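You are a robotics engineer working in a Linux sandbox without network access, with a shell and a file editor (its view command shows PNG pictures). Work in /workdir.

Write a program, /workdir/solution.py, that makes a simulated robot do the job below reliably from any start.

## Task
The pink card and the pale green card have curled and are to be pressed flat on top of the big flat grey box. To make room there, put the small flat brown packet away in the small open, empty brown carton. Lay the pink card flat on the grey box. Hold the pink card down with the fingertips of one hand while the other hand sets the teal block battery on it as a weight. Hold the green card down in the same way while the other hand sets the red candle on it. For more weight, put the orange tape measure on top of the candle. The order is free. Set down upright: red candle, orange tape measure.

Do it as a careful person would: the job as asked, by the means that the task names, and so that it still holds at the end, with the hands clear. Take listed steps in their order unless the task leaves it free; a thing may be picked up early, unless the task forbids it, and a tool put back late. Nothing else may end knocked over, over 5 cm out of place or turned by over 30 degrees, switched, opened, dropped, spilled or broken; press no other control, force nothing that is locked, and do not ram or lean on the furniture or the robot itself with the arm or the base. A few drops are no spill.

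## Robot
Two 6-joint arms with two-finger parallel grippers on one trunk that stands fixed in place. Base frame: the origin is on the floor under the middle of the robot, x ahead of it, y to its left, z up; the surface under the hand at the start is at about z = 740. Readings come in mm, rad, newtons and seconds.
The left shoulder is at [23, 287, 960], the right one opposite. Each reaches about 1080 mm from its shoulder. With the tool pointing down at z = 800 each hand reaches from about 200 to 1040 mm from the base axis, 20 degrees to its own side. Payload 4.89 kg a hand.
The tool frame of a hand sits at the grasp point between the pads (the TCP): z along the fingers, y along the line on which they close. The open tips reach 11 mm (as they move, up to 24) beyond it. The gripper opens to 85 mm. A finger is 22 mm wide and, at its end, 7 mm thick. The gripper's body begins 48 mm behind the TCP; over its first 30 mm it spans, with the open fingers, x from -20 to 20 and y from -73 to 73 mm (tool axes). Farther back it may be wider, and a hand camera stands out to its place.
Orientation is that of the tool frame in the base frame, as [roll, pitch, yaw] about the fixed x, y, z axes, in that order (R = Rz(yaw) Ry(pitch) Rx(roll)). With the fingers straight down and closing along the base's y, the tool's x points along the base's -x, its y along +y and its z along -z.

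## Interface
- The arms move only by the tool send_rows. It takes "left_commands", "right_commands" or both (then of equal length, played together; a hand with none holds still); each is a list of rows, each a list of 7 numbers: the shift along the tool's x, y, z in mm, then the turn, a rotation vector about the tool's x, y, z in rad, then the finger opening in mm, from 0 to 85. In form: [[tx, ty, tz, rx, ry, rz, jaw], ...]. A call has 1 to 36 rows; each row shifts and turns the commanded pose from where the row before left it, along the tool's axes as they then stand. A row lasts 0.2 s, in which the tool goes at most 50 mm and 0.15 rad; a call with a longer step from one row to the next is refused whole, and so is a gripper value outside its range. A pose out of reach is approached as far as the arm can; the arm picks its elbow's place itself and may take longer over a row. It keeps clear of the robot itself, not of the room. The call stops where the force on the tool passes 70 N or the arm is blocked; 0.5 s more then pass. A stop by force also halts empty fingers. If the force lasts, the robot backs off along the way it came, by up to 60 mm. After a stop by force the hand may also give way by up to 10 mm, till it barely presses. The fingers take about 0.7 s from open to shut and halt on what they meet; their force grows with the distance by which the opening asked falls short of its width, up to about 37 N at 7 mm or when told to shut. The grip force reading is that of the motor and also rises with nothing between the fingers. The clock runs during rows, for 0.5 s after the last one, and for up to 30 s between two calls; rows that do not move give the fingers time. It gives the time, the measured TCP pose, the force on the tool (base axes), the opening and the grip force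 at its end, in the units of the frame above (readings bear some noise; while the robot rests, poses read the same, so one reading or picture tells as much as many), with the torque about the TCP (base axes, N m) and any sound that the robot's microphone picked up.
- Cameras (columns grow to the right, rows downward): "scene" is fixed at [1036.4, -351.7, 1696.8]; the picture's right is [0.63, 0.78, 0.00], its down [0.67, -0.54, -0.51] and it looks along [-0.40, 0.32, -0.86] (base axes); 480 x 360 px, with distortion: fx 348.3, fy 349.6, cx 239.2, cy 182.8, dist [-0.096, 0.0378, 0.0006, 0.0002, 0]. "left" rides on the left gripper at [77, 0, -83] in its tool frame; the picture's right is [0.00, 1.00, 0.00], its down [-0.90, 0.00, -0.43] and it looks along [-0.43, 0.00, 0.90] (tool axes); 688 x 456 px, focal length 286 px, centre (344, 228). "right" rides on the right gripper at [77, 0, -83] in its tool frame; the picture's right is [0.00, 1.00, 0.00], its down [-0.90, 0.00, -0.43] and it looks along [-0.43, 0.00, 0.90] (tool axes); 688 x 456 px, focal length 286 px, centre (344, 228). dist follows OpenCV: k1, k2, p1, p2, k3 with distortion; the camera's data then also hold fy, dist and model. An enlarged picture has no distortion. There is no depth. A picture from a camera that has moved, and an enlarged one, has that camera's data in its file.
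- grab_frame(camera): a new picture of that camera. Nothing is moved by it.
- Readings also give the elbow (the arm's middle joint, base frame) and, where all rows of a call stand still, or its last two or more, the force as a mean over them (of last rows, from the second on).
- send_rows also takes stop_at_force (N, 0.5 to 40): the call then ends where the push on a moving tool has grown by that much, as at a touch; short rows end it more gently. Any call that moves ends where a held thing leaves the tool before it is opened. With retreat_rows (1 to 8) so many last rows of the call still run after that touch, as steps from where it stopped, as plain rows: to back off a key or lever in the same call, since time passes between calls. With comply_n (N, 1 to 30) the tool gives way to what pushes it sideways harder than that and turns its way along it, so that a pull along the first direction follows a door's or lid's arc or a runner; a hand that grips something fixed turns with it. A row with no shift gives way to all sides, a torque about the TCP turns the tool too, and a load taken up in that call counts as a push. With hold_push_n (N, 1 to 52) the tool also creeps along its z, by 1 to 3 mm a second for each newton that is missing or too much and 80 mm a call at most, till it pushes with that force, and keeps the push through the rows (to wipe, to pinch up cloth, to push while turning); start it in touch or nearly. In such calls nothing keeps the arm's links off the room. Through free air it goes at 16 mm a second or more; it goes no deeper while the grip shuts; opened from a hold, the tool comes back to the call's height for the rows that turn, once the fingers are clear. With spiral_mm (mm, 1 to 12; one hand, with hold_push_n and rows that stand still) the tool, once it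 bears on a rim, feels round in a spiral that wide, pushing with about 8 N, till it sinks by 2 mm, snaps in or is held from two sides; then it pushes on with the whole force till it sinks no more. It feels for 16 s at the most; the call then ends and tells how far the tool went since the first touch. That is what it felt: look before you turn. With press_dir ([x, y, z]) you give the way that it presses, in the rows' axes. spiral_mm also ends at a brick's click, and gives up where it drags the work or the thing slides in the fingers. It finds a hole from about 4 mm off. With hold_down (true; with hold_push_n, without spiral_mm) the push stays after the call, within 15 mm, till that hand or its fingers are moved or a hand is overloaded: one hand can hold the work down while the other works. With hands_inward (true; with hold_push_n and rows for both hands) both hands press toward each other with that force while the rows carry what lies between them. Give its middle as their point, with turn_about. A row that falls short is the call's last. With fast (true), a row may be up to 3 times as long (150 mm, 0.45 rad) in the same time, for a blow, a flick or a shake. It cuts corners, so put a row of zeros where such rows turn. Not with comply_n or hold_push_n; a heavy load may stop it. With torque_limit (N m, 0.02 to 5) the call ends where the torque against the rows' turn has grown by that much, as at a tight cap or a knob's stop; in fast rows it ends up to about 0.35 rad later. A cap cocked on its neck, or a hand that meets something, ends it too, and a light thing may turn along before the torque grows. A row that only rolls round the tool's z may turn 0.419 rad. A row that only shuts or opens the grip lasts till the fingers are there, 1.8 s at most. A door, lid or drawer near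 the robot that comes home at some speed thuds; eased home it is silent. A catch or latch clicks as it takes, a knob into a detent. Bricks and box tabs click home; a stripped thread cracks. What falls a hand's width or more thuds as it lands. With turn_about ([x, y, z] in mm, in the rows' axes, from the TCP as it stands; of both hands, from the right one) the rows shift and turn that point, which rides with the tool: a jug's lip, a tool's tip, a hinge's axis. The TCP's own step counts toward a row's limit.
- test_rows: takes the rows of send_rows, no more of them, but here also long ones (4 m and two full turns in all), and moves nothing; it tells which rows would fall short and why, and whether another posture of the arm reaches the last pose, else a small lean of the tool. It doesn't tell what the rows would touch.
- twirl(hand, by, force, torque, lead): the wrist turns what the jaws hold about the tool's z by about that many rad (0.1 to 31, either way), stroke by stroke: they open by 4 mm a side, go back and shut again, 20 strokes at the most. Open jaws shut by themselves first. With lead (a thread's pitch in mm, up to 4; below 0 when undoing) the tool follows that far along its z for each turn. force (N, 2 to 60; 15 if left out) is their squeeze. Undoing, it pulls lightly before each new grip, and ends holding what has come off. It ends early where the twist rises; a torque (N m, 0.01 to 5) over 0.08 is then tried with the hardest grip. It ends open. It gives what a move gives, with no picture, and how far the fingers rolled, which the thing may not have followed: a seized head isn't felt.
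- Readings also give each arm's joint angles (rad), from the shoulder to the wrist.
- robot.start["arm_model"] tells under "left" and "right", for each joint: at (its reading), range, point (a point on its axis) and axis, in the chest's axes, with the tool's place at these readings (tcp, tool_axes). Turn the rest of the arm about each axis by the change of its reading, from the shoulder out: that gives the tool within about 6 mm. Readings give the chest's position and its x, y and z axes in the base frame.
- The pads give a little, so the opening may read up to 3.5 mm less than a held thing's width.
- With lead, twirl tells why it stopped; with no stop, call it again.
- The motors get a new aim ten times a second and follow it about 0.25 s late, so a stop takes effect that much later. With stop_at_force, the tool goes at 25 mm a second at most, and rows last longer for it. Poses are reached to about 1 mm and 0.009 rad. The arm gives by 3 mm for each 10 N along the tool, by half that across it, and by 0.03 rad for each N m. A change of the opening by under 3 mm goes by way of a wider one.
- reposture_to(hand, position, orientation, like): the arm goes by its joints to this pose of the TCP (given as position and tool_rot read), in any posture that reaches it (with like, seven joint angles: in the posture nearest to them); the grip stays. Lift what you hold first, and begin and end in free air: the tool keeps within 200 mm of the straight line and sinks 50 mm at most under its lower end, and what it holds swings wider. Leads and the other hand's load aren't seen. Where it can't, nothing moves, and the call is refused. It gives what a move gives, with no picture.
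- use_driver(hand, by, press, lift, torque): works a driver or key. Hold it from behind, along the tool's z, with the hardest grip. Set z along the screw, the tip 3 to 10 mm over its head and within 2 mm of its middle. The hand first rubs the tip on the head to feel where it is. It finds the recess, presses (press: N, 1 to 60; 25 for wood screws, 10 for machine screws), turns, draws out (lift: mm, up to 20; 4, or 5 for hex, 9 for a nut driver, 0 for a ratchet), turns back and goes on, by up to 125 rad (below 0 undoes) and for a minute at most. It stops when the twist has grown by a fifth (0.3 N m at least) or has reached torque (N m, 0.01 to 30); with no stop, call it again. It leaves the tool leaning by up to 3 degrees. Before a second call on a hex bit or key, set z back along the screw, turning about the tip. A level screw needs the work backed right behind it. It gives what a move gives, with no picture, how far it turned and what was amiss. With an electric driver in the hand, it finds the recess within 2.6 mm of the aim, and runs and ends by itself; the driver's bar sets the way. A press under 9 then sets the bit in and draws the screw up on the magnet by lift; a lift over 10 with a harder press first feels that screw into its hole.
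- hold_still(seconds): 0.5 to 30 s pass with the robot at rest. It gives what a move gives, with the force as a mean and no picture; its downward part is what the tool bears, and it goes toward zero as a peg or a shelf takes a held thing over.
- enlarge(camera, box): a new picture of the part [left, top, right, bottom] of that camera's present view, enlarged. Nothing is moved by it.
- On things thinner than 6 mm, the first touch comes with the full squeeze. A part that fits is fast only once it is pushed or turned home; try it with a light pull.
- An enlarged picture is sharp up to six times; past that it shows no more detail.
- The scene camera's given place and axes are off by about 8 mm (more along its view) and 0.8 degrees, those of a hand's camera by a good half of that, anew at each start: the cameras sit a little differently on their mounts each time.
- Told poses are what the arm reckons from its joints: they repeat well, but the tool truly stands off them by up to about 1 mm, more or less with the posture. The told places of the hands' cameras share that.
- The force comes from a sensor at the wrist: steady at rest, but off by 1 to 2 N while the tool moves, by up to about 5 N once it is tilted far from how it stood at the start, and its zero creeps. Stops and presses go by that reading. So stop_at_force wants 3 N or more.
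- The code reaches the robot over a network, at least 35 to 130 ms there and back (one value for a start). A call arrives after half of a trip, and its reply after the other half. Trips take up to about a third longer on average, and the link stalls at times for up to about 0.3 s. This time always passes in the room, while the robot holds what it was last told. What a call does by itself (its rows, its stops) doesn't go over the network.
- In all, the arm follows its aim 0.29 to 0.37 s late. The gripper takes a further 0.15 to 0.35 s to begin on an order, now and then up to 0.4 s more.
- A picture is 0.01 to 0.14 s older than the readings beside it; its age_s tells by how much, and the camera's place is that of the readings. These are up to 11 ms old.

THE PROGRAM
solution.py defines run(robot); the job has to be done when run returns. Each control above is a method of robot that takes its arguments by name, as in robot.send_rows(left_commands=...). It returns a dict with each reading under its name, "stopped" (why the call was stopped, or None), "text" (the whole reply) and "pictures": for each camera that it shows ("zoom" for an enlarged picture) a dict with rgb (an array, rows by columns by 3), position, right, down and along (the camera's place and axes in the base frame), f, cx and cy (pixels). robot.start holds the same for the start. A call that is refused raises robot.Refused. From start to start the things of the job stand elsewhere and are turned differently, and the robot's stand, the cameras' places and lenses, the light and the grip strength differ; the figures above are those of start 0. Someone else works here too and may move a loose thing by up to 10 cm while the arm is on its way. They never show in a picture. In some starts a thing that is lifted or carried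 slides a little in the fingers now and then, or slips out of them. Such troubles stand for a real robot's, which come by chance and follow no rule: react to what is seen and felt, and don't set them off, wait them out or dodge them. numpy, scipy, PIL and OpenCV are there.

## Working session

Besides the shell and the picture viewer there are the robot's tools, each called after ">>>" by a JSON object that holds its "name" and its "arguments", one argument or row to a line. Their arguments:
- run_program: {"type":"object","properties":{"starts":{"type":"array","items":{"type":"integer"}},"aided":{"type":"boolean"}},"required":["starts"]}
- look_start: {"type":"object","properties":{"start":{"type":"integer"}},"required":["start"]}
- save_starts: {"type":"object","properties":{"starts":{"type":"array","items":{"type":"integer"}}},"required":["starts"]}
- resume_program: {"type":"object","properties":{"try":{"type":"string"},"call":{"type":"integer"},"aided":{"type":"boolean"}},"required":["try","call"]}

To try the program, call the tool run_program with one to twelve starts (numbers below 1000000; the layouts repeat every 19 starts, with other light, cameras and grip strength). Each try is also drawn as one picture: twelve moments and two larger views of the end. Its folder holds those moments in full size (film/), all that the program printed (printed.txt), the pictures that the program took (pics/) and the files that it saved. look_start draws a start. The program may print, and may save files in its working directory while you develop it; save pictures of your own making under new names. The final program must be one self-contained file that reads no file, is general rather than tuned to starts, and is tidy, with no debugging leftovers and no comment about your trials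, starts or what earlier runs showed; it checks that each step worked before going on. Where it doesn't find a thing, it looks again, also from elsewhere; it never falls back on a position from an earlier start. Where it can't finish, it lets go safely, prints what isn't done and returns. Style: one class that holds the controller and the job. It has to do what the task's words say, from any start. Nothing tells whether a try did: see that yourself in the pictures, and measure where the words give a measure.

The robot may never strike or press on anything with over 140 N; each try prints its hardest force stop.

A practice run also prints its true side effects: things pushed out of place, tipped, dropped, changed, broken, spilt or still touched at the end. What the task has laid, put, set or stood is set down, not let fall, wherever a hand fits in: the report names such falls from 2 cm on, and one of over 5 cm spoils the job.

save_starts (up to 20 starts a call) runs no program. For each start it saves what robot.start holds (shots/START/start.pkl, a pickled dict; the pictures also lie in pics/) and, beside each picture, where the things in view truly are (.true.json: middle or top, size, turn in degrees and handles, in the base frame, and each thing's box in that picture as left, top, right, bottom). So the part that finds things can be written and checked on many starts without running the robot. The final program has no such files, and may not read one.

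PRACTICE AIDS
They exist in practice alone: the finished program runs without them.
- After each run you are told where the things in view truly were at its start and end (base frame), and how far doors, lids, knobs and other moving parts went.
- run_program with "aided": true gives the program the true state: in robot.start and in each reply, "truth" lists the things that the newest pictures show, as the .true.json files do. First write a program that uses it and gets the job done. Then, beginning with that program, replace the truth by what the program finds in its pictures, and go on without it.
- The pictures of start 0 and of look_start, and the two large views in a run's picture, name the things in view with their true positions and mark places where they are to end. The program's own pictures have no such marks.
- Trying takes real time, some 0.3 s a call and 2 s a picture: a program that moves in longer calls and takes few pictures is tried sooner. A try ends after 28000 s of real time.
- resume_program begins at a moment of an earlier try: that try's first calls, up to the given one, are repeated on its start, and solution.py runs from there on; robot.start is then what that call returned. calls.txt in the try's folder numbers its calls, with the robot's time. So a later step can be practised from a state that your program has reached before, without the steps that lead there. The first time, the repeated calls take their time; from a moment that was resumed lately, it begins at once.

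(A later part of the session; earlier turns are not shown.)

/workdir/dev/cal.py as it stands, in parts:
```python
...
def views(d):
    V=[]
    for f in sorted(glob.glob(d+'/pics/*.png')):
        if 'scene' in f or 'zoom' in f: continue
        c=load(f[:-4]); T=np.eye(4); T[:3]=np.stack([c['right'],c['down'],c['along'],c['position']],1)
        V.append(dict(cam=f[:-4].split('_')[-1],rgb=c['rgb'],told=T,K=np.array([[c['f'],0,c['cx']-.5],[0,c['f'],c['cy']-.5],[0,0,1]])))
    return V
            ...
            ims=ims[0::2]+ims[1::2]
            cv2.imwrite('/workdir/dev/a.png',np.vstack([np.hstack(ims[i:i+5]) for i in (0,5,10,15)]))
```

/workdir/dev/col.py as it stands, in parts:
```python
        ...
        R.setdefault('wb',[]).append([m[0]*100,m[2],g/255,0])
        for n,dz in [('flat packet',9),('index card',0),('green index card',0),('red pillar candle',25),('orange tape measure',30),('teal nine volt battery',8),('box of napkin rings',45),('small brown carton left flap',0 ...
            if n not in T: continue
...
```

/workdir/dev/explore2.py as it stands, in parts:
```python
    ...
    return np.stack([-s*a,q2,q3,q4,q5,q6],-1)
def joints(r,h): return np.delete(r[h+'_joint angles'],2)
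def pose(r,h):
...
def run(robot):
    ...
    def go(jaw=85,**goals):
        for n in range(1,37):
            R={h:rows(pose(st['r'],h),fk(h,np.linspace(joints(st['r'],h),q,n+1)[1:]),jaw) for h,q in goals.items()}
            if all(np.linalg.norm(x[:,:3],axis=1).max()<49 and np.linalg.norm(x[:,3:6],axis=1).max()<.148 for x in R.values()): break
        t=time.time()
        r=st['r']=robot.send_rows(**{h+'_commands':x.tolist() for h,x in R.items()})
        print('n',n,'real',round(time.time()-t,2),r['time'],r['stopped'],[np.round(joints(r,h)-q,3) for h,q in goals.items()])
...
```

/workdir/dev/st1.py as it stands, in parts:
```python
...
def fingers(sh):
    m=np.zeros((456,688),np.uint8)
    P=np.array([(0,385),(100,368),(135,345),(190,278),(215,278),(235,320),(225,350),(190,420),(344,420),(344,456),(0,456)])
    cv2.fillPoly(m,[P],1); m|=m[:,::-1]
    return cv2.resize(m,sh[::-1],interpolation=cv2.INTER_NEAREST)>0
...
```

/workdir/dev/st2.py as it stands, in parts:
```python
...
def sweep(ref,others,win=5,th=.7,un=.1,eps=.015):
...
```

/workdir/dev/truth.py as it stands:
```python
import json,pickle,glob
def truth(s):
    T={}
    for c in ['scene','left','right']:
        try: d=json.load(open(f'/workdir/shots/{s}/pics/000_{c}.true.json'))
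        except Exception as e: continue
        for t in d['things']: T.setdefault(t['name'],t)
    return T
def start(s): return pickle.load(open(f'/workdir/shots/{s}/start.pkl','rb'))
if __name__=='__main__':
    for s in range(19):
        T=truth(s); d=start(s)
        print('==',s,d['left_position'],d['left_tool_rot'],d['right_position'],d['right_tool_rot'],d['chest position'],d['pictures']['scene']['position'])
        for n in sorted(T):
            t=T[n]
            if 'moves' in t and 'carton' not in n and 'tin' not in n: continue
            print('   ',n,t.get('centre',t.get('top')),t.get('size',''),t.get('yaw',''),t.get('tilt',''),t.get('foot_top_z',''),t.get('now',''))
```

View /workdir/dev/b.png

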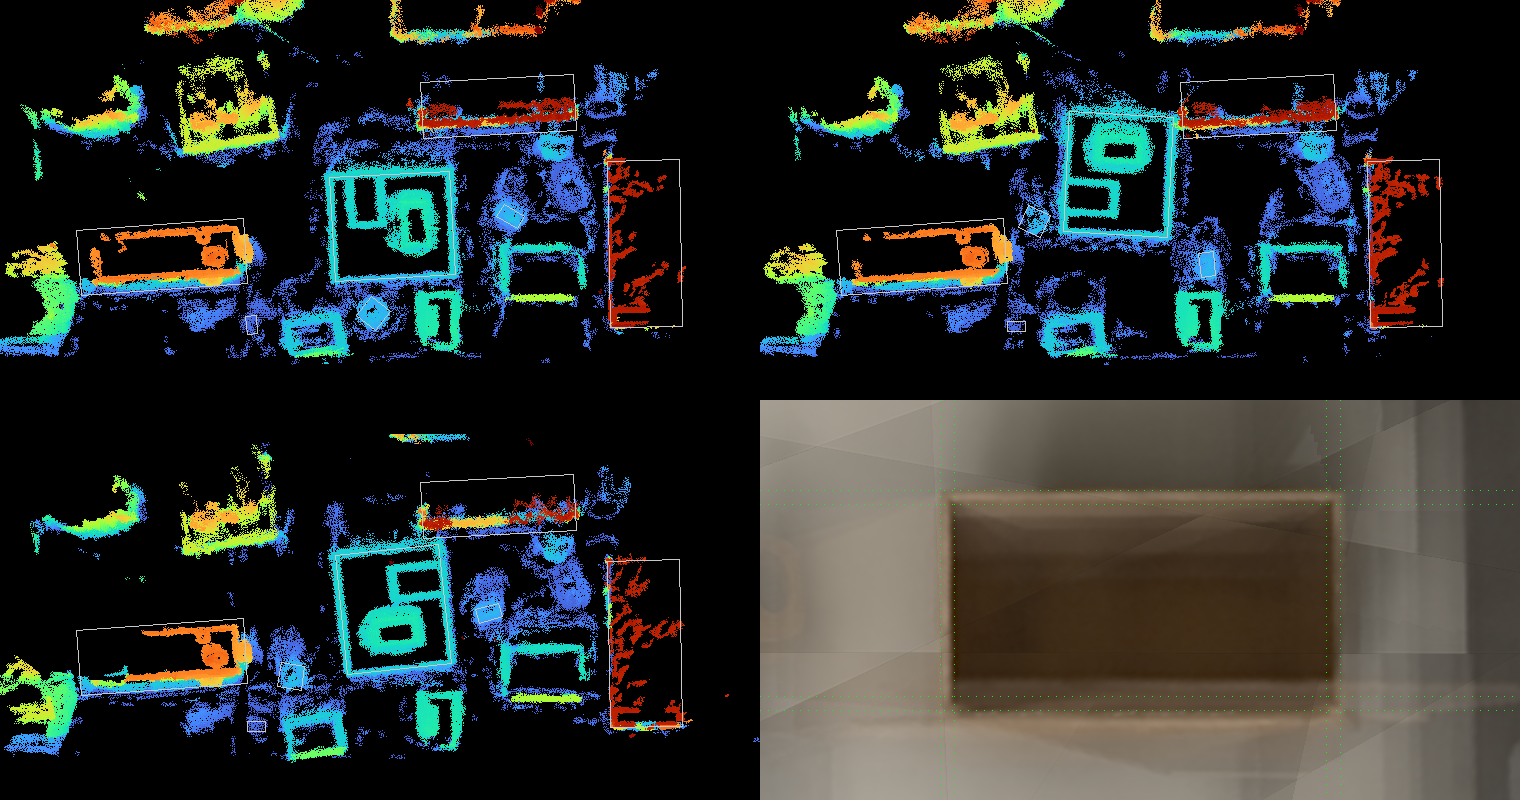

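```bash
cd /workdir; cat > solution.py <<'E'
"""Presses two cards flat on the grey box under weights, after clearing the box.

Lengths are in mm, angles in rad, poses are 4 x 4 matrices in the base frame.
"""
from itertools import product

import cv2
import numpy as np
from scipy import ndimage
from scipy.optimize import least_squares
from scipy.spatial import cKDTree
from scipy.spatial.transform import Rotation

inv, norm, deg = np.linalg.inv, np.linalg.norm, np.radians

# The robot: link lengths, the stand, and the balls (x, y, z, radius) that enclose each link.
SIDE = {"left": 1, "right": -1}
OTHER = {"left": "right", "right": "left"}
SHOULDER = np.array([60.0, 420.0, 960.0])
UPPER_ARM, FOREARM, WRIST_OFFSET, WRIST, HAND = 425.0, 392.0, 134.0, 100.0, 242.0
STAND = [((40, 0, 760), (240, 1100, 76)), ((10, 0, 1300), (70, 70, 1100))]
SHOULDER_BALLS = [(0, 0, -110, 68), (0, 0, -50, 62), (0, 0, 5, 64), (0, -70, 0, 62), (0, -150, 0, 64)]
UPPER_BALLS = [(0, -138, z, 50) for z in range(70, 400, 71)] + [(0, -150, 425, 64), (0, -70, 425, 60)]
FORE_BALLS = ([(0, -7, 0, 60)] + [(0, -7, z, 45) for z in range(56, 350, 56)]
              + [(0, 12, 392, 46), (0, -30, 392, 45), (0, -80, 392, 43)])
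WRIST_BALLS = [(-18, 0, 0, 46), (45, 0, 0, 44)]
HAND_BALLS = [(0, 0, -260, 46), (0, 0, -212, 44), (0, 0, -165, 44), (0, 0, -120, 44),
              (0, 18, -76, 24), (0, -18, -76, 24), (52, 0, -108, 14), (82, 0, -94, 23)]
ARM = len(SHOULDER_BALLS + UPPER_BALLS + FORE_BALLS + WRIST_BALLS)
PADS = 12
FINGER_HALF_WIDTH = 11.0
DOWN = np.diag([-1.0, 1.0, -1.0, 1.0])

# The things: size (long, across, high), corner radius, and ranges of hue, saturation and brightness.
TABLE = 740.0
BOX, CARTON, WALL = np.array([300.0, 260.0, 90.0]), np.array([200.0, 110.0, 100.0]), 4.0
BOX_TOP, CARTON_RIM = TABLE + BOX[2], TABLE + CARTON[2]
THINGS = {
    "packet": dict(size=(105, 60, 18), round=0, colour=((20, 40), (0.22, 0.60), (0.55, 9))),
    "pink card": dict(size=(127, 76, 1), round=0, colour=((-65, -12), (0.16, 0.60), (0.60, 9))),
    "green card": dict(size=(127, 76, 1), round=0, colour=((110, 200), (0.06, 0.24), (0.70, 9))),
    "battery": dict(size=(45, 26, 17), round=2, colour=((168, 212), (0.22, 1), (0.25, 9))),
    "candle": dict(size=(60, 60, 70), round=2, colour=((-20, 12), (0.42, 1), (0.15, 9))),
    "tape measure": dict(size=(60, 36, 68), round=11, colour=((18, 42), (0.60, 1), (0.38, 9))),
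}
CARTON_INSIDE = ((12, 44), (0.50, 1), (0.06, 0.55))

# Where a hand looks from to map the table: x, y to its own side, z, forward tilt and turn in degrees.
SURVEY = [(450, 220, 1290, -15, 0), (360, 290, 1320, -10, -20), (460, 370, 1290, -15, 15),
          (380, 460, 1320, -5, -10), (480, 550, 1300, -5, 10), (590, 540, 1320, 15, 0),
          (710, 470, 1300, 25, -20), (620, 380, 1320, 20, 10), (740, 290, 1300, 25, -10),
          (620, 210, 1300, 10, -25)]
MAP_ORIGIN, MAP_SHAPE, MAP_CELL = np.array([200.0, -1200.0, 740.0]), (144, 300, 70), 8.0


def shift(x=0.0, y=0.0, z=0.0):
    """Pure shifts; the arguments may be arrays."""
    offset = np.stack(np.broadcast_arrays(x, y, z), -1)
    pose = np.zeros(offset.shape[:-1] + (4, 4)) + np.eye(4)
    pose[..., :3, 3] = offset
    return pose


def turn(axis, angle):
    """Pure turns about axis 0, 1 or 2; the angle may be an array."""
    pose = np.zeros(np.shape(angle) + (4, 4)) + np.eye(4)
    i, j = (axis + 1) % 3, (axis + 2) % 3
    pose[..., i, i] = pose[..., j, j] = np.cos(angle)
    pose[..., j, i], pose[..., i, j] = np.sin(angle), -np.sin(angle)
    return pose


def screw(six):
    """The pose given by a shift and a rotation vector."""
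    pose = shift(*six[:3])
    pose[:3, :3] = Rotation.from_rotvec(six[3:]).as_matrix()
    return pose


def pointing(yaw, tilt):
    """Tool axes with a level closing line and the fingers tilted from straight down toward yaw."""
    return turn(2, yaw) @ turn(1, -np.asarray(tilt)) @ DOWN


def place(pose, points):
    """Points given in the frame of a pose (or of many poses), in the base frame."""
    return np.asarray(points) @ np.swapaxes(pose[..., :3, :3], -1, -2) + pose[..., None, :3, 3]


def combinations(*values):
    """Every combination of the values, as one flat array for each argument."""
    return [a.ravel() for a in np.meshgrid(*values, indexing="ij")]


def box_distance(points, pose, size):
    """Signed distance from points to a box."""
    beyond = np.abs((points - pose[:3, 3]) @ pose[:3, :3]) - np.asarray(size) / 2
    return norm(np.maximum(beyond, 0), axis=-1) + np.minimum(beyond.max(-1), 0)


def ball_distance(balls, others):
    """For each ball, the gap to the nearest of the others."""
    a, b = balls[..., :3], others[:, :3]
    squared = (a * a).sum(-1)[..., None] - 2 * a @ b.T + (b * b).sum(-1)
    return (np.sqrt(np.maximum(squared, 0)) - others[:, 3]).min(-1) - balls[..., 3]


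def fingertip(gap):
    """How far the fingertips reach beyond the TCP at an opening."""
    return np.sqrt(57.15 ** 2 - (gap / 2 - 4.9) ** 2) - 32.6


def corners(name):
    """Points whose convex hull is the thing, in its own frame."""
    half, radius = np.array(THINGS[name]["size"]) / 2, THINGS[name]["round"]
    if name == "candle":
        angle, z = combinations(np.arange(24) * np.pi / 12, [1 - half[2], half[2] - 1])
        return np.stack([half[0] * np.cos(angle), half[0] * np.sin(angle), z], -1)
    signs = np.array(list(product((-1, 1), repeat=3)))
    if not radius:
        return signs * half
    outward = np.array(list(product((0, 1), repeat=3))[1:])
    return (signs[:, None] * (half - radius + radius * outward / norm(outward, axis=1)[:, None])).reshape(-1, 3)


class CardPresser:
    """Controls both arms and does the job. A step that goes wrong raises RuntimeError."""

    def __init__(self, robot):
        self.robot = robot
        self.reading = dict(robot.start)
        self.limits = {hand: np.delete(robot.start["arm_model"][hand]["range"], 2, axis=0) for hand in SIDE}
        self.jaw = {hand: 85.0 for hand in SIDE}
        self.held = {hand: None for hand in SIDE}
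        self.pressing = None
        self.mount = {hand: np.eye(4) for hand in SIDE}
        self.white = {}
        self.at = {}
        self.box = self.carton = self.clutter = None
        self.fixtures = [(shift(*middle), size) for middle, size in STAND]
        self.centre = np.array([450.0, 0.0])
        self.stowed = False
        self.weighted = set()

    # ---------------------------------------------------------------- the arms' geometry

    def tool(self, hand):
        pose = shift(*self.reading[hand + "_position"])
        pose[:3, :3] = Rotation.from_euler("xyz", self.reading[hand + "_tool_rot"]).as_matrix()
        return pose

    def joints(self, hand):
        return np.delete(self.reading[hand + "_joint angles"], 2)

    def gap(self, hand):
        return float(np.clip(self.reading[hand + "_finger_gap"], 0, 85))

    @staticmethod
    def links(hand, q):
        """Poses of the shoulder, upper arm, forearm, wrist and tool."""
        side, q = SIDE[hand], np.moveaxis(q, -1, 0)
        shoulder = shift(*SHOULDER * (1, side, 1)) @ turn(2, -side * q[0])
        upper = shoulder @ turn(1, q[1])
        fore = upper @ shift(z=UPPER_ARM) @ turn(1, q[2])
        wrist = fore @ shift(0, -side * WRIST_OFFSET, FOREARM) @ turn(1, -q[3])
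        flange = wrist @ shift(WRIST) @ turn(0, side * (q[4] - np.pi / 2)) @ turn(2, side * q[5])
        return shoulder, upper, fore, wrist, flange @ DOWN @ shift(z=HAND)

    @staticmethod
    def solve(hand, pose, flip=1):
        """Joint angles for tool poses, with the wrist bent one way (flip 1) or the other (-1); NaN out of reach."""
        side = SIDE[hand]
        x, y, z = np.moveaxis(pose[..., :3, 3] - HAND * pose[..., :3, 2] - SHOULDER * (1, side, 1), -1, 0)
        with np.errstate(invalid="ignore"):
            heading = np.arctan2(y, x) + side * np.arcsin(WRIST_OFFSET / np.hypot(x, y))
            m = turn(2, -heading) @ pose @ DOWN
            pitch = np.arctan2(flip * m[..., 0, 2], flip * m[..., 2, 2])
            out = np.sqrt(x * x + y * y - WRIST_OFFSET ** 2) - WRIST * np.cos(pitch)
            up = z + WRIST * np.sin(pitch)
            elbow = np.arccos((out ** 2 + up ** 2 - UPPER_ARM ** 2 - FOREARM ** 2) / (2 * UPPER_ARM * FOREARM))
            lift = np.arctan2(out, up) - np.arctan2(FOREARM * np.sin(elbow), UPPER_ARM + FOREARM * np.cos(elbow))
            return np.stack([-side * heading, lift, elbow, (lift + elbow - pitch + 1.3) % (2 * np.pi) - 1.3,
                             flip * np.arccos(side * m[..., 1, 2]),
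                             side * np.arctan2(flip * m[..., 1, 0], flip * m[..., 1, 1])], -1)

    @staticmethod
    def finger_balls(gap):
        """Balls round the finger linkages and, last, the pads, in the tool frame."""
        half, tip = gap / 2, fingertip(gap)
        swing = 0.718 - np.arcsin((half - 4.9) / 57.15)
        knuckle = np.array([0, 30.6 + 31.7 * np.cos(swing - 0.12), -84 + 31.7 * np.sin(swing - 0.12), 10])
        joint = np.array([0, half + 26, tip - 50, 11])
        links = [knuckle, (2 * knuckle + joint) / 3, (knuckle + 2 * joint) / 3, joint]
        links += [(x, half + 8, tip - 46, 10) for x in (-10, 10)]
        links += [(x, half / 2 + 10, tip / 2 - 62, 10) for x in (-10, 10)]
        pads = [(x * (11 - r), half + r, tip - back, r) for x in (-1, 1) for back, r in ((4, 4), (16, 7), (30, 7))]
        return np.vstack([np.array(part) * (1, side, 1, 1) for part in (links, pads) for side in (-1, 1)])

    def balls(self, hand, q=None, gap=None):
        """Balls that enclose an arm, for one posture or many; by default as it stands."""
        frames = self.links(hand, self.joints(hand) if q is None else q)
        gripper = np.vstack([HAND_BALLS, self.finger_balls(self.gap(hand) if gap is None else gap)])
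        parts = [np.array(part) * (1, SIDE[hand], 1, 1)
                 for part in (SHOULDER_BALLS, UPPER_BALLS, FORE_BALLS, WRIST_BALLS, gripper)]
        centres = np.concatenate([place(frame, part[:, :3]) for frame, part in zip(frames, parts)], -2)
        radii = np.broadcast_to(np.vstack(parts)[:, 3:], centres.shape[:-1] + (1,))
        return np.concatenate([centres, radii], -1)

    def load_balls(self, hand, q=None):
        """Balls on the outline of what the hand holds."""
        name, grasp = self.held[hand]
        points = np.array(list(product((-0.47, 0, 0.47), repeat=3))) * THINGS[name]["size"]
        centres = place(self.links(hand, self.joints(hand) if q is None else q)[-1] @ inv(grasp), points)
        return np.concatenate([centres, np.full(centres.shape[:-1] + (1,), 4.0)], -1)

    def body(self, hand):
        """Balls round an arm as it stands, with its load."""
        return np.vstack([self.balls(hand)] + ([self.load_balls(hand)] if self.held[hand] else []))

    # ---------------------------------------------------------------- clearance

    def room(self, balls, skip=()):
        """Gaps from balls to the mapped clutter, and to the surfaces whose shape is known."""
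        points, radii = balls[..., :3], balls[..., 3]
        cells = np.moveaxis((points - MAP_ORIGIN) / MAP_CELL, -1, 0)
        clutter = ndimage.map_coordinates(self.clutter, cells, order=1, mode="nearest")
        known = points[..., 2] - TABLE
        things = [(pose, THINGS[name]["size"]) for name, pose in self.at.items() if name not in skip]
        for pose, size in self.fixtures + things:
            near = (np.abs(points - pose[:3, 3]) < np.abs(pose[:3, :3]) @ size / 2 + 110).all(-1)
            known[near] = np.minimum(known[near], box_distance(points[near], pose, size))
        return clutter - radii, known - radii

    def risk(self, hand, q, gap, skip=(), others=None, touch=False, spare=0.0, loaded=False):
        """How near each posture comes to anything: near 0 is roomy, over 1 is too tight.

        With touch the pads are meant to meet something; spare widens all margins.
        """
        balls = self.balls(hand, q, gap)
        arm, moving = balls[:, :ARM], balls[:, len(SHOULDER_BALLS) + 2:-PADS if touch else None]
        if loaded:
            moving = np.concatenate([moving, self.load_balls(hand, q)], 1)
        size = np.clip(moving[0, :, 3], 4, 45)
        clutter, known = self.room(moving, skip)
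        terms = [(2 + size / 5 + spare - clutter) / (6 + size / 3),
                 (size / 4 - 2.5 + spare - known) / (0.6 + size / 4)]
        if others is not None:
            terms.append((12 + spare - ball_distance(np.concatenate([arm[:, :5], moving], 1), others)) / 14)
        own, gripper = arm[:, :-5], balls[:, ARM + 2:ARM + len(HAND_BALLS) + 1]
        apart = norm(gripper[:, :, None, :3] - own[:, None, :, :3], axis=-1) - gripper[:, :, 3:] - own[:, None, :, 3]
        terms.append((8 - apart.min(2)) / 8)
        return np.exp(np.minimum(3 * np.concatenate(terms, 1), 60)).sum(1) ** (1 / 3)

    def rate(self, hand, poses, gap, **how):
        """Rates runs of tool poses (step, option), each with the wrist bent both ways.

        Returns the usable ones, best first, as (cost, option, joint angles of each step).
        """
        q = np.concatenate([self.solve(hand, poses, flip) for flip in (1, -1)], 1)
        low, high = self.limits[hand].T
        slack = np.minimum(q - low, high - q)
        slack[..., 2] = np.minimum(slack[..., 2], q[..., 2] - 0.2)
        slack[..., 4] = np.minimum(slack[..., 4] - 0.1, np.abs(q[..., 4]) - 0.25)
        slack = slack.min((0, 2))
        usable = np.flatnonzero((slack > 0.05) & (np.ptp(q, axis=0).max(-1) < 1.2))
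        cost = 0.6 * np.exp(-slack / 0.15) + 0.04 * np.abs(q[0] - self.joints(hand)).sum(-1) + 0.5 * (q[0, :, 4] < 0)
        worst = np.zeros(len(cost))
        for step in q:
            if len(usable):
                worst[usable] = np.maximum(worst[usable], self.risk(hand, step[usable], gap, **how))
                usable = usable[worst[usable] < 1]
        cost += 2 * worst
        return [(cost[i], i % poses.shape[1], q[:, i]) for i in usable[np.argsort(cost[usable])]]

    # ---------------------------------------------------------------- moving

    def rows(self, hand, poses):
        steps = inv(np.concatenate([self.tool(hand)[None], poses[:-1]])) @ poses
        return np.c_[steps[:, :3, 3], Rotation.from_matrix(steps[:, :3, :3]).as_rotvec(),
                     np.full(len(steps), self.jaw[hand])]

    def send(self, paths, **options):
        """Moves the hands through the poses given for each; returns why it was stopped, or None."""
        for first in range(0, len(next(iter(paths.values()))), 36):
            commands = {hand + "_commands": self.rows(hand, poses[first:first + 36]).tolist()
                        for hand, poses in paths.items()}
            reply = self.robot.send_rows(**commands, **options)
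            self.reading.update(reply)
            self.check_loads()
            if reply["stopped"]:
                return reply["stopped"]
        return None

    def check_loads(self):
        """Notices a thing that has left the fingers."""
        for hand, load in self.held.items():
            if load and self.jaw[hand] > 0 and self.gap(hand) < self.jaw[hand] + 4:
                self.at[load[0]] = self.tool(hand) @ inv(load[1])
                self.held[hand] = None
                raise RuntimeError(f"the {load[0]} slipped out of the fingers")

    def line(self, hand, goal, step=25.0, **options):
        """Moves the tool straight to a pose; returns why it was stopped, or None."""
        start = self.tool(hand)
        way = goal[:3, 3] - start[:3, 3]
        spin = Rotation.from_matrix(start[:3, :3].T @ goal[:3, :3]).as_rotvec()
        count = int(max(norm(way) / step, norm(spin) / 0.08)) + 1
        poses = [shift(*way * k) @ start @ screw(np.r_[0, 0, 0, spin * k]) for k in np.arange(1, count + 1) / count]
        return self.send({hand: np.array(poses)}, **options)

    def reach(self, hand, goal, step=25.0):
        """A straight move that has to arrive."""
        stopped = self.line(hand, goal, step)
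        if norm(self.tool(hand)[:3, 3] - goal[:3, 3]) > 8:
            raise RuntimeError(f"the {hand} hand did not arrive ({stopped or 'it fell short'})")

    def set_jaw(self, hand, opening):
        self.jaw[hand] = float(np.clip(opening, 0, 85))
        self.send({hand: self.tool(hand)[None]})

    def sample(self, hand, route, step):
        """Postures along straight stretches in joint space, no more than a row apart."""
        dense = np.vstack([np.linspace(a, b, 80) for a, b in zip(route, route[1:])])
        poses = self.links(hand, dense)[-1]
        moves = inv(poses[:-1]) @ poses[1:]
        effort = np.max([norm(moves[:, :3, 3], axis=1) / step,
                         Rotation.from_matrix(moves[:, :3, :3]).magnitude() / (0.003 * step),
                         np.abs(np.diff(dense, axis=0)).max(1) / (0.004 * step)], 0)
        along = np.r_[0, np.cumsum(effort + 1e-9)]
        marks = np.linspace(0, along[-1], int(along[-1]) + 2)
        return np.stack([np.interp(marks, along, column) for column in dense.T], -1)

    def stretch_risk(self, hand, start, end, others, gap):
        q = self.sample(hand, [start, end], 20.0)
        return self.risk(hand, q, gap, others=others, spare=10.0, loaded=bool(self.held[hand])), len(q)

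    def route(self, hand, goal, others):
        """Corner postures of a clear way to a goal posture, or None."""
        start, gap = self.joints(hand), max(self.gap(hand), self.jaw[hand] if not self.held[hand] else 0)
        low, high = self.limits[hand].T
        rated = {}

        def detours(q):
            pose = self.links(hand, q)[-1]
            inward = SHOULDER[:2] * (1, SIDE[hand]) - pose[:2, 3]
            back, up = combinations([0, 0.25], [60, 140, 240, 340])
            lifted = self.solve(hand, shift(*np.outer(inward, back), up) @ pose, np.sign(q[4]))
            swung = [q - (0, k, 0, k, 0, 0) for k in (0.3, 0.7)]
            return [q] + [p for p in [*lifted, *swung] if np.all((low < p) & (p < high)) and np.abs(p - q).max() < 1.5]

        def cost(way):
            total = 0.0
            for a, b in zip(way, way[1:]):
                key = a.tobytes() + b.tobytes()
                if key not in rated:
                    risks, length = self.stretch_risk(hand, a, b, others, gap)
                    ends = [risks[i] for i, q in ((0, a), (-1, b)) if q is start or q is goal]
                    excess = max(risks.max() - 1.05 * max(ends + [0]), 0)
                    rated[key] = np.inf if excess > 0 and risks.max() > 1 else length + 40 * excess
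                total += rated[key]
                if total == np.inf:
                    break
            return total

        ways = [[start, a, b, goal] for a in detours(start) for b in detours(goal)]
        ways.sort(key=lambda way: np.abs(np.diff(way, axis=0))[:, :3].sum())
        clear = []
        for way in ways:
            if cost(way) < np.inf:
                clear.append(way)
            if len(clear) == 5:
                break
        noise = np.random.default_rng(0).normal(size=(60, 6)) * (0.4, 0.3, 0.4, 0.6, 0.5, 0.8) - (0, 0.3, 0.1, 0, 0, 0)
        for k, offset in enumerate([] if clear else noise):
            way = ways[k % len(ways)]
            way = way[:2] + [np.clip((way[1] + way[2]) / 2 + offset, low + 0.2, high - 0.2)] + way[2:]
            if cost(way) < np.inf:
                return way
        return min(clear, key=cost, default=None)

    def travel(self, hand, goal, then=(), opening=None):
        """Takes an arm to a posture by a clear way; the other arm makes room for it and for the postures in then."""
        other = OTHER[hand]
        if opening is not None:
            self.jaw[hand] = float(min(opening, 85))
        if self.pressing != other:
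            way = self.route(hand, goal, self.balls(other)[:len(SHOULDER_BALLS)])
            if way is not None:
                self.make_way(other, self.balls(hand, np.vstack([self.sample(hand, way, 70.0), *then])))
        way = self.route(hand, goal, self.body(other))
        if way is None:
            raise RuntimeError(f"no clear way for the {hand} arm")
        self.follow(hand, way)

    def make_way(self, hand, swept):
        """Moves an arm aside if it is near the balls that the other is about to sweep."""
        swept = swept[:, len(SHOULDER_BALLS):ARM + len(HAND_BALLS) + 4].reshape(-1, 4)
        if ball_distance(self.body(hand)[len(SHOULDER_BALLS) + 2:], swept).min() > 45:
            return
        x, y, z, yaw = combinations([250, 350, 450, 550], np.arange(100, 900, 110), [1000, 1120, 1260], [-0.8, 0, 0.8])
        axes = turn(2, yaw) @ self.tool(hand) if self.held[hand] else pointing(yaw, 0)
        axes[:, :3, 3] = np.c_[x, SIDE[hand] * y, z]
        options = self.rate(hand, axes[None], self.gap(hand), spare=25.0, loaded=bool(self.held[hand]))[:120]
        spots = [(cost + np.exp((45 - ball_distance(self.balls(hand, q[0])[7:], swept).min()) / 25), q[0])
                 for cost, _, q in options]
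        for _, q in sorted(spots, key=lambda spot: spot[0])[:4]:
            way = self.route(hand, q, self.body(OTHER[hand]))
            if way is not None:
                self.follow(hand, way)
                return

    def follow(self, hand, way):
        """Runs a way in rows; where the wrist passes straight, the arm goes by its joints."""
        q = self.sample(hand, way, 40.0)[1:]
        while len(q):
            straight = np.abs(q[:, 4]) < 0.2
            count = int(np.argmax(straight)) if straight.any() else len(q)
            if count:
                stopped = self.send({hand: self.links(hand, q[:count])[-1]})
            else:
                count = int(np.argmin(straight)) + 1
                pose = self.links(hand, q[count - 1])[-1]
                reply = self.robot.reposture_to(
                    hand=hand, position=pose[:3, 3].tolist(), like=np.insert(q[count - 1], 2, 0).tolist(),
                    orientation=Rotation.from_matrix(pose[:3, :3]).as_euler("xyz").tolist())
                self.reading.update(reply)
                stopped = reply["stopped"]
            if np.abs(self.joints(hand) - q[count - 1]).max() > 0.12:
                raise RuntimeError(f"the {hand} arm did not arrive ({stopped or 'it fell short'})")
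            q = q[count:]

    # ---------------------------------------------------------------- pictures

    def snap(self, hand):
        """A picture of a hand's camera, with its pose and the pixels that the robot leaves free."""
        return self.as_view(hand, self.robot.grab_frame(camera=hand)["pictures"][hand])

    def as_view(self, hand, picture):
        told = np.eye(4)
        told[:3] = np.stack([picture[key] for key in ("right", "down", "along", "position")], 1)
        lens = np.array([[picture["f"], 0, picture["cx"] - 0.5], [0, picture["f"], picture["cy"] - 0.5], [0, 0, 1]])
        view = dict(hand=hand, rgb=picture["rgb"], told=told, pose=told @ self.mount[hand], lens=lens, blobs={})
        hidden = np.zeros(view["rgb"].shape[:2], np.uint8)
        for balls, own in ((self.balls(hand)[ARM + len(HAND_BALLS):], True), (self.balls(OTHER[hand]), False)):
            pixels, depths = self.project(view, balls[:, :3])
            for pixel, depth, radius in zip(pixels, depths, balls[:, 3]):
                if depth > radius:
                    cv2.circle(hidden, pixel.astype(int).tolist(), int(lens[0, 0] * (1.1 * radius + 3) / depth), 1, -1)
            if own:
                hidden = np.maximum.accumulate(hidden, axis=0)
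                hidden[-32:] = 1
        view["free"] = 1 - hidden
        view["inner"] = cv2.erode(view["free"], np.ones((7, 7)), borderType=cv2.BORDER_CONSTANT, borderValue=0)
        return view

    @staticmethod
    def project(view, points):
        """Pixels and depths of points."""
        seen = (points - view["pose"][:3, 3]) @ view["pose"][:3, :3] @ view["lens"].T
        return seen[..., :2] / np.maximum(seen[..., 2:], 1), seen[..., 2]

    @staticmethod
    def ground(view, pixel, height):
        """Where the ray of a pixel meets a height."""
        ray = view["pose"][:3, :3] @ inv(view["lens"]) @ np.r_[pixel, 1]
        return view["pose"][:3, 3] + ray * (height - view["pose"][2, 3]) / min(ray[2], -1e-3)

    def balance(self, hand, views):
        """Takes what is nearly grey in a camera's pictures as its white."""
        pixels = np.vstack([view["rgb"][::6, ::6].reshape(-1, 3) for view in views]).astype(float)
        top = pixels.max(1)
        grey = pixels[(np.ptp(pixels, axis=1) < 0.28 * top) & (top > 70) & (top < 245)]
        self.white[hand] = np.median(grey / grey.mean(1, keepdims=True), 0) * np.median(grey)

    def coloured(self, view, colour):
        """The free pixels within ranges of hue, saturation and brightness."""
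        if "hsv" not in view:
            rgb = cv2.GaussianBlur((view["rgb"] / self.white[view["hand"]]).astype(np.float32), (0, 0), 1.0)
            view["hsv"] = cv2.cvtColor(rgb, cv2.COLOR_RGB2HSV)
            view["hsv"][..., 0] = (view["hsv"][..., 0] + 90) % 360 - 90
        low, high = np.array(colour, float).T
        return cv2.inRange(view["hsv"], low, high) & view["free"]

    def blobs(self, view, name):
        """Outlines of the patches that have a thing's colour."""
        if name not in view["blobs"]:
            mask = cv2.morphologyEx(self.coloured(view, THINGS[name]["colour"]), cv2.MORPH_OPEN, np.ones((3, 3)))
            mask = cv2.morphologyEx(mask, cv2.MORPH_CLOSE, np.ones((5, 5)))
            outlines = cv2.findContours(mask, cv2.RETR_EXTERNAL, cv2.CHAIN_APPROX_NONE)[0]
            view["blobs"][name] = [outline[:, 0] for outline in outlines if cv2.contourArea(outline) > 30]
        return view["blobs"][name]

    @staticmethod
    def outside(pixels, shape):
        """How far pixels lie outside the convex hull of a shape's points (negative inside)."""
        hull = shape[cv2.convexHull(shape.astype(np.float32), returnPoints=False)[:, 0]].astype(float)
        edges = np.roll(hull, -1, 0) - hull
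        normals = edges[:, ::-1] * (1, -1) / (norm(edges, axis=1)[:, None] + 1e-9)
        return (pixels @ normals.T - (hull * normals).sum(1)).max(1)

    # ---------------------------------------------------------------- finding things

    def sightings(self, name, views, pose, slack):
        """For each view that shows the thing about there: the view, its patch and points on its own edge."""
        found = []
        for view in views:
            shape, depth = self.project(view, place(pose, corners(name)))
            if depth.min() < 30:
                continue
            reach = slack * view["lens"][0, 0] / depth.mean()
            parts = [blob for blob in self.blobs(view, name) if np.mean(self.outside(blob, shape) < reach) > 0.7]
            if parts:
                patch = np.vstack(parts)
                edge = patch[(self.outside(patch, patch) > -1.5) & (view["inner"][patch[:, 1], patch[:, 0]] > 0)]
                if len(edge) > 15:
                    found.append((view, patch, edge[np.linspace(0, len(edge) - 1, 48).astype(int)]))
        return found

    def overlap(self, name, pose, view, patch):
        """How well a patch and the thing's outline agree (0 to 1), and how much of the outline is in sight."""
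        shape = cv2.convexHull(self.project(view, place(pose, corners(name)))[0].round().astype(np.int32))
        model, seen = (cv2.fillConvexPoly(np.zeros_like(view["free"]), hull, 1) & view["free"]
                       for hull in (shape, cv2.convexHull(patch)))
        area = cv2.countNonZero(model)
        return cv2.countNonZero(model & seen) / max(cv2.countNonZero(model | seen), 1), area / (cv2.contourArea(shape) + 1)

    def fit(self, name, views, pose, spread, axes=np.eye(3), slack=25.0):
        """Fits a thing's outline to its patches, shifting and turning it by about spread along the axes.

        Returns the pose and the agreement in each view that shows enough of it.
        """
        spread, points = np.array(spread, float), corners(name)
        frame = shift(*pose[:3, 3])
        frame[:3, :3] = axes
        free, rest = spread > 0, inv(frame) @ pose

        def moved(x):
            six = np.zeros(6)
            six[free] = x * spread[free]
            return frame @ screw(six) @ rest

        def misfit(x, seen):
            shape, errors = place(moved(x), points), [0.7 * x]
            for view, _, edge in seen:
                pixels, depth = self.project(view, shape)
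                errors.append((self.outside(edge, pixels) + 0.5) * depth.mean() / view["lens"][0, 0])
            return np.concatenate(errors)

        x, seen = np.zeros(free.sum()), []
        for loss, reach in (("soft_l1", slack), ("cauchy", 10.0)):
            seen = self.sightings(name, views, moved(x), reach)
            if seen:
                x = least_squares(misfit, x, loss=loss, f_scale=1.5, args=(seen,), ftol=1e-3, max_nfev=25).x
        scores = [self.overlap(name, moved(x), view, patch) for view, patch, _ in seen]
        return moved(x), [agreement for agreement, share in scores if share > 0.45]

    def rests(self, name):
        """The ways a thing may rest: its axes, and the height of the surface under it."""
        levels = [TABLE, BOX_TOP]
        if name == "tape measure":
            levels.append(BOX_TOP + THINGS["candle"]["size"][2])
        return [(np.eye(4), level) for level in levels]

    def locate(self, name, views, near=None):
        """Finds a thing in the views by colour and shape and notes its pose; tells whether it did."""
        size = np.array(THINGS[name]["size"], float)
        largest = size.prod() / size.min()
        guesses = []
        for axes, level in self.rests(name):
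            height = level + np.abs(axes[2, :3]) @ size / 2
            spots = []
            for view in views:
                for blob in self.blobs(view, name):
                    hull = cv2.convexHull(blob)
                    spot = self.ground(view, (blob.min(0) + blob.max(0)) / 2, height)
                    area = cv2.contourArea(hull) * (self.project(view, spot)[1] / view["lens"][0, 0]) ** 2
                    within = norm(spot[:2] - (self.centre if near is None else near[:2])) < (900 if near is None else 220)
                    if within and 0.25 < area / largest < 2.6:
                        spots.append(spot)
            spots = np.reshape(spots, (-1, 3))
            for _ in range(2):
                if len(spots):
                    close = norm(spots[:, None] - spots, axis=-1) < 28
                    group = close[close.sum(1).argmax()]
                    guesses.append((group.sum(), shift(*np.median(spots[group], 0)), axes))
                    spots = spots[~group]
        most = max([count for count, _, _ in guesses], default=0)
        spread = (30, 30, 25, 0.2, 0.2, 0.8) if name == "pink card" else (30, 30, 0, 0, 0, 0.8)
        best = (0.0, None)
        for count, spot, axes in guesses:
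            if count < 0.4 * most:
                continue
            chosen = sorted((seen[0] for seen in self.sightings(name, views, spot @ axes, 45.0)),
                            key=lambda view: norm(view["pose"][:3, 3] - spot[:3, 3]))[:8]
            for yaw in (0, np.pi / 3, -np.pi / 3):
                pose, scores = self.fit(name, chosen, spot @ turn(2, yaw) @ axes, spread, slack=45.0)
                merit = sum(max(score - 0.65, 0) for score in scores)
                if merit > best[0] and len(scores) >= min(len(views) // 4, 2):
                    best = (merit, pose)
        if best[1] is not None:
            self.at[name] = best[1]
        return best[1] is not None

    def overhead(self, view, image, xs, ys, height):
        """An image of a view laid on a level grid, and the weight that it deserves there."""
        pixels, depth = self.project(view, np.stack(np.broadcast_arrays(xs[:, None], ys, height), -1))
        u, v = np.moveaxis(pixels.astype(np.float32), -1, 0)
        weight = cv2.remap(view["inner"], u, v, cv2.INTER_NEAREST) * (depth > 50) / np.maximum(depth, 50) ** 2
        return cv2.remap(image, u, v, cv2.INTER_LINEAR), weight

    def rectangle(self, views, size, height, middle, reach, yaws):
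        """The level rectangle near a point whose sides lie best on edges in the views: its pose and score."""
        cell, (long, across) = 2.0, np.round(np.asarray(size[:2]) / 4).astype(int)
        span = int((reach + norm(size[:2]) / 2) / cell) + 2
        steps = np.arange(-span, span + 1) * cell
        edges, total = 0.0, 1e-12
        for view in views:
            light = np.log(view["rgb"].astype(np.float32).mean(2) + 12)
            image, weight = self.overhead(view, light, middle[0] + steps, middle[1] + steps, height)
            gx, gy = np.gradient(cv2.GaussianBlur(image, (0, 0), 0.8))
            edges = edges + np.stack([gx * gx, gx * gy, gy * gy], -1) * (weight / (gx * gx + gy * gy + 9e-4))[..., None]
            total = total + weight[..., None]
        edges, best = (edges / total).astype(np.float32), (-1.0, None)
        inside = np.hypot(steps[:, None], steps) <= reach
        for yaw in yaws:
            c, s = np.cos(yaw), np.sin(yaw)
            level = cv2.warpAffine(edges, cv2.getRotationMatrix2D((span, span), -np.degrees(yaw), 1), edges.shape[:2])
            ends = cv2.blur(level @ np.float32([c * c, 2 * c * s, s * s]), (2 * across + 1, 1))
            sides = cv2.blur(level @ np.float32([s * s, -2 * c * s, c * c]), (1, 2 * long + 1))
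            score = sum(np.sqrt(np.roll(ends, k * long, 0).clip(0)) + np.sqrt(np.roll(sides, k * across, 1).clip(0))
                        for k in (-1, 1)) * inside / 4
            i, j = np.unravel_index(score.argmax(), score.shape)
            if score[i, j] > best[0]:
                best = (score[i, j], shift(*middle[:2], height) @ turn(2, yaw) @ shift(steps[i], steps[j]))
        return best[1], best[0]

    def find_carton(self, views):
        """The carton's rim: round a dark brown patch that stays put at the rim's height from every side."""
        xs, ys = np.arange(250, 1100, 10.0), np.arange(-1000, 1000, 10.0)
        laid = [self.overhead(view, self.coloured(view, CARTON_INSIDE), xs, ys, CARTON_RIM) for view in views]
        brown = sum(mask * weight for mask, weight in laid) / (sum(weight for _, weight in laid) + 1e-5)
        peak, rims = cv2.blur(brown, (7, 7)) - cv2.blur(brown, (31, 31)), []
        for _ in range(3):
            i, j = np.unravel_index(peak.argmax(), peak.shape)
            rims.append(self.rectangle(views, CARTON - WALL, CARTON_RIM, (xs[i], ys[j]), 90, deg(np.arange(0, 180, 3))))
            peak[np.hypot(xs[:, None] - xs[i], ys - ys[j]) < 150] = -1
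        return max(rims, key=lambda rim: rim[1])

    # ---------------------------------------------------------------- mapping the table

    def calibrate(self, views):
        """Finds how each camera really sits on its hand, from features that several views share."""
        sift, features, pairs = cv2.SIFT_create(900, contrastThreshold=0.015), [], []
        for view in views:
            points, marks = sift.detectAndCompute(cv2.cvtColor(view["rgb"], cv2.COLOR_RGB2GRAY), view["inner"])
            rays = np.array([(p.pt[0] - 0.25, p.pt[1] - 0.25, 1) for p in points]) @ inv(view["lens"]).T
            features.append((rays / norm(rays, axis=1)[:, None], marks))
        told = np.array([view["told"] for view in views])
        for i, j in product(range(len(views)), repeat=2):
            if i < j and 50 < norm(told[i, :3, 3] - told[j, :3, 3]) < 480:
                pairs += [(i, j, *features[i][0][a.queryIdx], *features[j][0][a.trainIdx])
                          for a, b in cv2.BFMatcher().knnMatch(features[i][1], features[j][1], k=2)
                          if a.distance < 0.7 * b.distance]
        pairs, spread = np.array(pairs), np.array([4, 4, 4, 0.007, 0.007, 0.007])

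        def mounts(x):
            return {hand: screw(six * spread) for hand, six in zip(SIDE, x.reshape(2, 6))}

        def misfit(x, pairs):
            mount = mounts(x)
            first, second = (told @ np.array([mount[view["hand"]] for view in views]))[pairs[:, :2].T.astype(int)]
            a, b = (first[:, :3, :3] @ pairs[:, 2:5, None])[..., 0], (second[:, :3, :3] @ pairs[:, 5:, None])[..., 0]
            across_a, across_b = (np.cross(first[:, :3, 3] - second[:, :3, 3], ray) for ray in (a, b))
            return views[0]["lens"][0, 0] * (across_a * b).sum(1) / np.sqrt((across_a ** 2 + across_b ** 2).sum(1))

        x = np.zeros(12)
        for limit in (5.0, 1.5):
            good = pairs[np.abs(misfit(x, pairs)) < limit]
            x = least_squares(lambda x: np.r_[misfit(x, good), 1.5 * x], x, loss="soft_l1", f_scale=0.5).x
        self.mount = mounts(x)
        for view in views:
            view["pose"] = view["told"] @ self.mount[view["hand"]]

    @staticmethod
    def depth_points(view, neighbours):
        """Points in space for the pixels of a view that its neighbours match at one depth only."""
        def small(image):
            return cv2.resize(image, None, fx=0.5, fy=0.5, interpolation=cv2.INTER_AREA)

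        def mean(image):
            return cv2.blur(image, (5, 5))

        lens = np.array([[0.5, 0, -0.25], [0, 0.5, -0.25], [0, 0, 1]]) @ view["lens"]
        (image, usable), *rest = [(np.sqrt(small(v["rgb"].astype(np.float32).mean(2)) + 4), small(v["inner"]))
                                  for v in [view] + neighbours]
        average = mean(image)
        variance = mean(image * image) - average ** 2 + 0.01
        nearness = np.linspace(1 / 1500, 1 / 150, 110)
        match, count = np.zeros((2, len(nearness)) + image.shape, np.float32)
        for neighbour, (other, valid) in zip(neighbours, rest):
            between = inv(neighbour["pose"]) @ view["pose"]
            for k, near in enumerate(nearness):
                plane = lens @ (between[:3, :3] + np.outer(between[:3, 3], (0, 0, near))) @ inv(lens)
                warped, seen = (cv2.warpPerspective(source, plane, image.shape[::-1], flags=kind | cv2.WARP_INVERSE_MAP)
                                for source, kind in ((other, cv2.INTER_LINEAR), (valid, cv2.INTER_NEAREST)))
                level = mean(warped)
                alike = 2 * (mean(warped * image) - level * average) / (mean(warped * warped) - level ** 2 + variance)
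                match[k] += seen * np.maximum(alike, 0)
                count[k] += seen
        match /= np.maximum(count, 2)
        v, u = np.nonzero((match[1:-1].max(0) > 0.6) & (usable > 0))
        curves = match[:, v, u]
        k = curves[1:-1].argmax(0) + 1
        before, best, after = (curves[k + d, np.arange(len(k))] for d in (-1, 0, 1))
        sure = best - (curves * (np.abs(np.arange(len(nearness))[:, None] - k) > 3)).max(0) > 0.06
        between = np.clip((after - before) / np.maximum(2 * (2 * best - before - after), 1e-6), -0.5, 0.5)
        near = nearness[k] + between * (nearness[1] - nearness[0])
        return place(view["pose"], np.c_[u, v, np.ones(len(u))] @ inv(lens).T / near[:, None])[sure]

    def point_cloud(self, views):
        """Points above the table on which at least three views agree."""
        clouds = []
        for view in views:
            same = [v for v in views if v is not view and v["hand"] == view["hand"]]
            same.sort(key=lambda v: norm(v["pose"][:3, 3] - view["pose"][:3, 3]))
            points = self.depth_points(view, same[:4])
            cells = (points - MAP_ORIGIN) / MAP_CELL
            clouds.append(points[((cells > (1, 1, 3)) & (cells < np.subtract(MAP_SHAPE, (1, 1, 8)))).all(1)])
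        points = np.vstack(clouds)
        points = points[sum(cKDTree(cloud).query(points, distance_upper_bound=8)[0] < 8 for cloud in clouds) >= 3]
        return points[cKDTree(points).query(points, k=[12], distance_upper_bound=15)[0][:, 0] < 15]

    def carton_walls(self, points):
        """The carton's four walls, each as high as the points over it reach (an open flap)."""
        local, walls = place(inv(self.carton), points), []
        for axis, side in product((0, 1), (-1, 1)):
            size, middle = CARTON.copy(), np.zeros(3)
            size[axis], middle[axis] = WALL, side * (CARTON[axis] - WALL) / 2
            over = local[(np.abs(local[:, axis] - middle[axis] - 10 * side) < 20) & (local[:, 2] > 30)
                         & (np.abs(local[:, 1 - axis]) < CARTON[1 - axis] / 2 - 25) & (local[:, 2] < 130), 2]
            flap = np.percentile(over, 90) + 5 if len(over) > 30 else 0.0
            walls.append((self.carton @ shift(*middle[:2], (flap - size[2]) / 2), size + (0, 0, flap)))
            if flap:
                middle[axis] += 10 * side
                size[axis] = 20
                walls.append((self.carton @ shift(*middle[:2], flap / 2), (*size[:2], flap)))
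        return walls

    def build_map(self, points):
        """Keeps the box and the carton as shapes, and all that is no thing of the job as a distance field."""
        walls = self.carton_walls(points)
        self.fixtures = self.fixtures[:len(STAND)] + [(self.box @ shift(z=-BOX[2] / 2), BOX)] + walls
        known = [(self.box @ shift(z=-BOX[2] / 2 - 5), BOX + (30, 30, 0), 14), (self.box, (*BOX[:2] - 30, 50), 14),
                 (self.carton @ shift(z=-CARTON[2] / 2), CARTON, 18)] + [(*wall, 16) for wall in walls]
        known += [(pose, THINGS[name]["size"], 20) for name, pose in self.at.items() if name != "pink card"]
        for pose, size, margin in known:
            points = points[box_distance(points, pose, size) > margin]
        cells = np.round((points - MAP_ORIGIN) / MAP_CELL).astype(int)
        heights = np.full(MAP_SHAPE[:2], -1)
        np.maximum.at(heights, (cells[:, 0], cells[:, 1]), cells[:, 2])
        tall = ndimage.grey_dilation(np.where(heights * MAP_CELL > 280, heights, -1), 3)
        for bridge in ((19, 1), (1, 19)):
            heights = np.maximum(heights, ndimage.grey_erosion(ndimage.grey_closing(tall, bridge), 3))
        self.clutter = MAP_CELL * ndimage.distance_transform_edt(np.arange(MAP_SHAPE[2]) > heights[..., None])

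    def move_both(self, goals):
        """Takes both arms at once to postures high over the table."""
        count = max(len(self.sample(hand, [self.joints(hand), q], 42.0)) for hand, q in goals.items()) + 1
        stopped = self.send({hand: self.links(hand, np.linspace(self.joints(hand), q, count)[1:])[-1]
                             for hand, q in goals.items()})
        if stopped:
            raise RuntimeError(f"the arms were stopped while looking round ({stopped})")

    def look_round(self):
        """Takes overlapping pictures of the whole work area from above."""
        views = []
        for x, y, z, tilt, yaw in SURVEY:
            goals = {}
            for hand, side in SIDE.items():
                home = np.array([300, side * SHOULDER[1], z])
                spot = np.array([x + 0.6 * (self.centre[0] - 435), side * y + 0.7 * self.centre[1], z])
                spots = home + np.linspace(1, 0, 30)[:, None] * (spot - home)
                q = self.solve(hand, shift(*spots.T) @ pointing(side * deg(yaw), deg(tilt)))
                goals[hand] = q[np.argmax(q[:, 2] > 0.45)]
            self.move_both(goals)
            views += [self.snap(hand) for hand in SIDE]
        return views

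    def survey(self):
        """Calibrates the cameras, finds everything and maps the clutter."""
        self.move_both({hand: self.solve(hand, shift(z=1250 - self.tool(hand)[2, 3]) @ self.tool(hand))
                        for hand in SIDE})
        views = [self.snap(hand) for hand in SIDE]
        for view in views:
            self.balance(view["hand"], [view])
        self.centre = np.array([450.0, np.mean([self.tool(hand)[1, 3] for hand in SIDE])])
        if self.locate("pink card", views):
            self.centre = self.at["pink card"][:2, 3] + (0, 100)
        self.understand(self.look_round())

    def understand(self, views):
        for hand in SIDE:
            self.balance(hand, [view for view in views if view["hand"] == hand])
        self.calibrate(views)
        self.at = {}
        for name in THINGS:
            self.locate(name, views)
        self.carton, score = self.find_carton(views)
        self.box, score = self.rectangle(views, BOX, BOX_TOP, self.at["green card"][:2, 3], 170, deg(np.arange(0, 180, 1.5)))
        self.build_map(self.point_cloud(views))


def run(robot):
    CardPresser(robot).do_job()
E
cat > dev/off.py <<'E'
import sys,time,glob,json,pickle; sys.path[:0]=['/workdir','/workdir/dev']
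import numpy as np,cv2
import solution as S
from solution import *
from truth import truth,start
np.set_printoptions(precision=2,suppress=True,linewidth=200)
NAMES={'packet':'flat packet','pink card':'index card','green card':'green index card','battery':'teal nine volt battery','candle':'red pillar candle','tape measure':'orange tape measure'}
def load(p):
    d=json.load(open(p+'.json')); d={k:np.array(v) if isinstance(v,list) else v for k,v in d.items()}
    d['rgb']=cv2.imread(p+'.png')[:,:,::-1].copy(); return d
class R0:
    def __init__(s,n): s.start=start(n%19)
CAM=np.eye(4); CAM[:3]=np.array([[0,1,0],[-.9026,0,-.4306],[-.4306,0,.9026],[77.6,.4,-83]]).T
def set_tool(c,h,T,gap=85):
    c.reading[h+'_position']=T[:3,3].copy(); c.reading[h+'_tool_rot']=Rotation.from_matrix(T[:3,:3]).as_euler('xyz')
    q=c.solve(h,T); q=q if np.isfinite(q).all() else c.solve(h,T,-1)
    c.reading[h+'_joint angles']=np.insert(q,2,0); c.reading[h+'_finger_gap']=gap
def toolof(p):
    T=np.eye(4); T[:3]=np.stack([p[k] for k in ('right','down','along','position')],1); return T@inv(CAM)
def files(d): return [f[:-4] for f in sorted(glob.glob(d+'/pics/*.png')) if 'scene' not in f and 'zoom' not in f]
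def survey_views(c,d,first=2):
    F=files(d)[first:first+20]; V=[]
    for a in range(0,20,2):
        P={f.split('_')[-1]:load(f) for f in F[a:a+2]}
        for h,p in P.items(): set_tool(c,h,toolof(p))
        V+=[c.as_view(h,p) for h,p in P.items()]
    return V
def true_poses(s):
    T=truth(s%19); out={}
    for n,m in NAMES.items():
        t=T[m]; out[n]=shift(*t['centre'])@turn(2,deg(t['yaw']+(90 if n=='tape measure' else 0)))
    out['pink card']=out['pink card']@turn(1,deg(7)); out['green card'][2,3]=830.5; out['battery'][2,3]=748.5
    t=T['box of napkin rings']; out['box']=shift(*t['centre'][:2],830)@turn(2,deg(t['yaw']))
    p=out['pink card'][:3,3]; out['carton']=shift(p[0]+125,p[1]-260,840)@turn(2,np.pi/2)
    return out
def err(P,Q,sym=180):
    a=np.degrees(np.arctan2(P[1,0],P[0,0])-np.arctan2(Q[1,0],Q[0,0]))
    return '%s %.0f'%((P[:3,3]-Q[:3,3]).round(0).astype(int).tolist(),(a+90)%180-90)
def report(c,s):
    T=true_poses(s); A=dict(c.at,box=c.box,carton=c.carton)
    print(s,' | '.join(n[:5]+' '+(err(A[n],T[n]) if A.get(n) is not None else 'MISSING') for n in T), 'tilt',A['pink card'][:3,2] if 'pink card' in A else '')
E
cat > dev/t1.py <<'E'
from off import *
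for d,s in [('003',8),('003',11),('003',14),('004',1),('004',13),('004',16)]:
    c=CardPresser(R0(s)); V=survey_views(c,f'/workdir/runs/{d}_start{s}')
    c.centre=true_poses(s)['pink card'][:2,3]+(0,100)
    for h in SIDE: c.balance(h,[v for v in V if v['hand']==h])
    t=time.time(); c.calibrate(V); t1=time.time()
    for n in THINGS: c.locate(n,V)
    t2=time.time()
    c.carton,sc=c.find_carton(V); t3=time.time()
    c.box,sb=c.rectangle(V,BOX,BOX_TOP,c.at['green card'][:2,3],170,deg(np.arange(0,180,1.5)))
    report(c,s); print('   ',round(sc,2),round(sb,2),'t',np.diff([t,t1,t2,t3,time.time()]))
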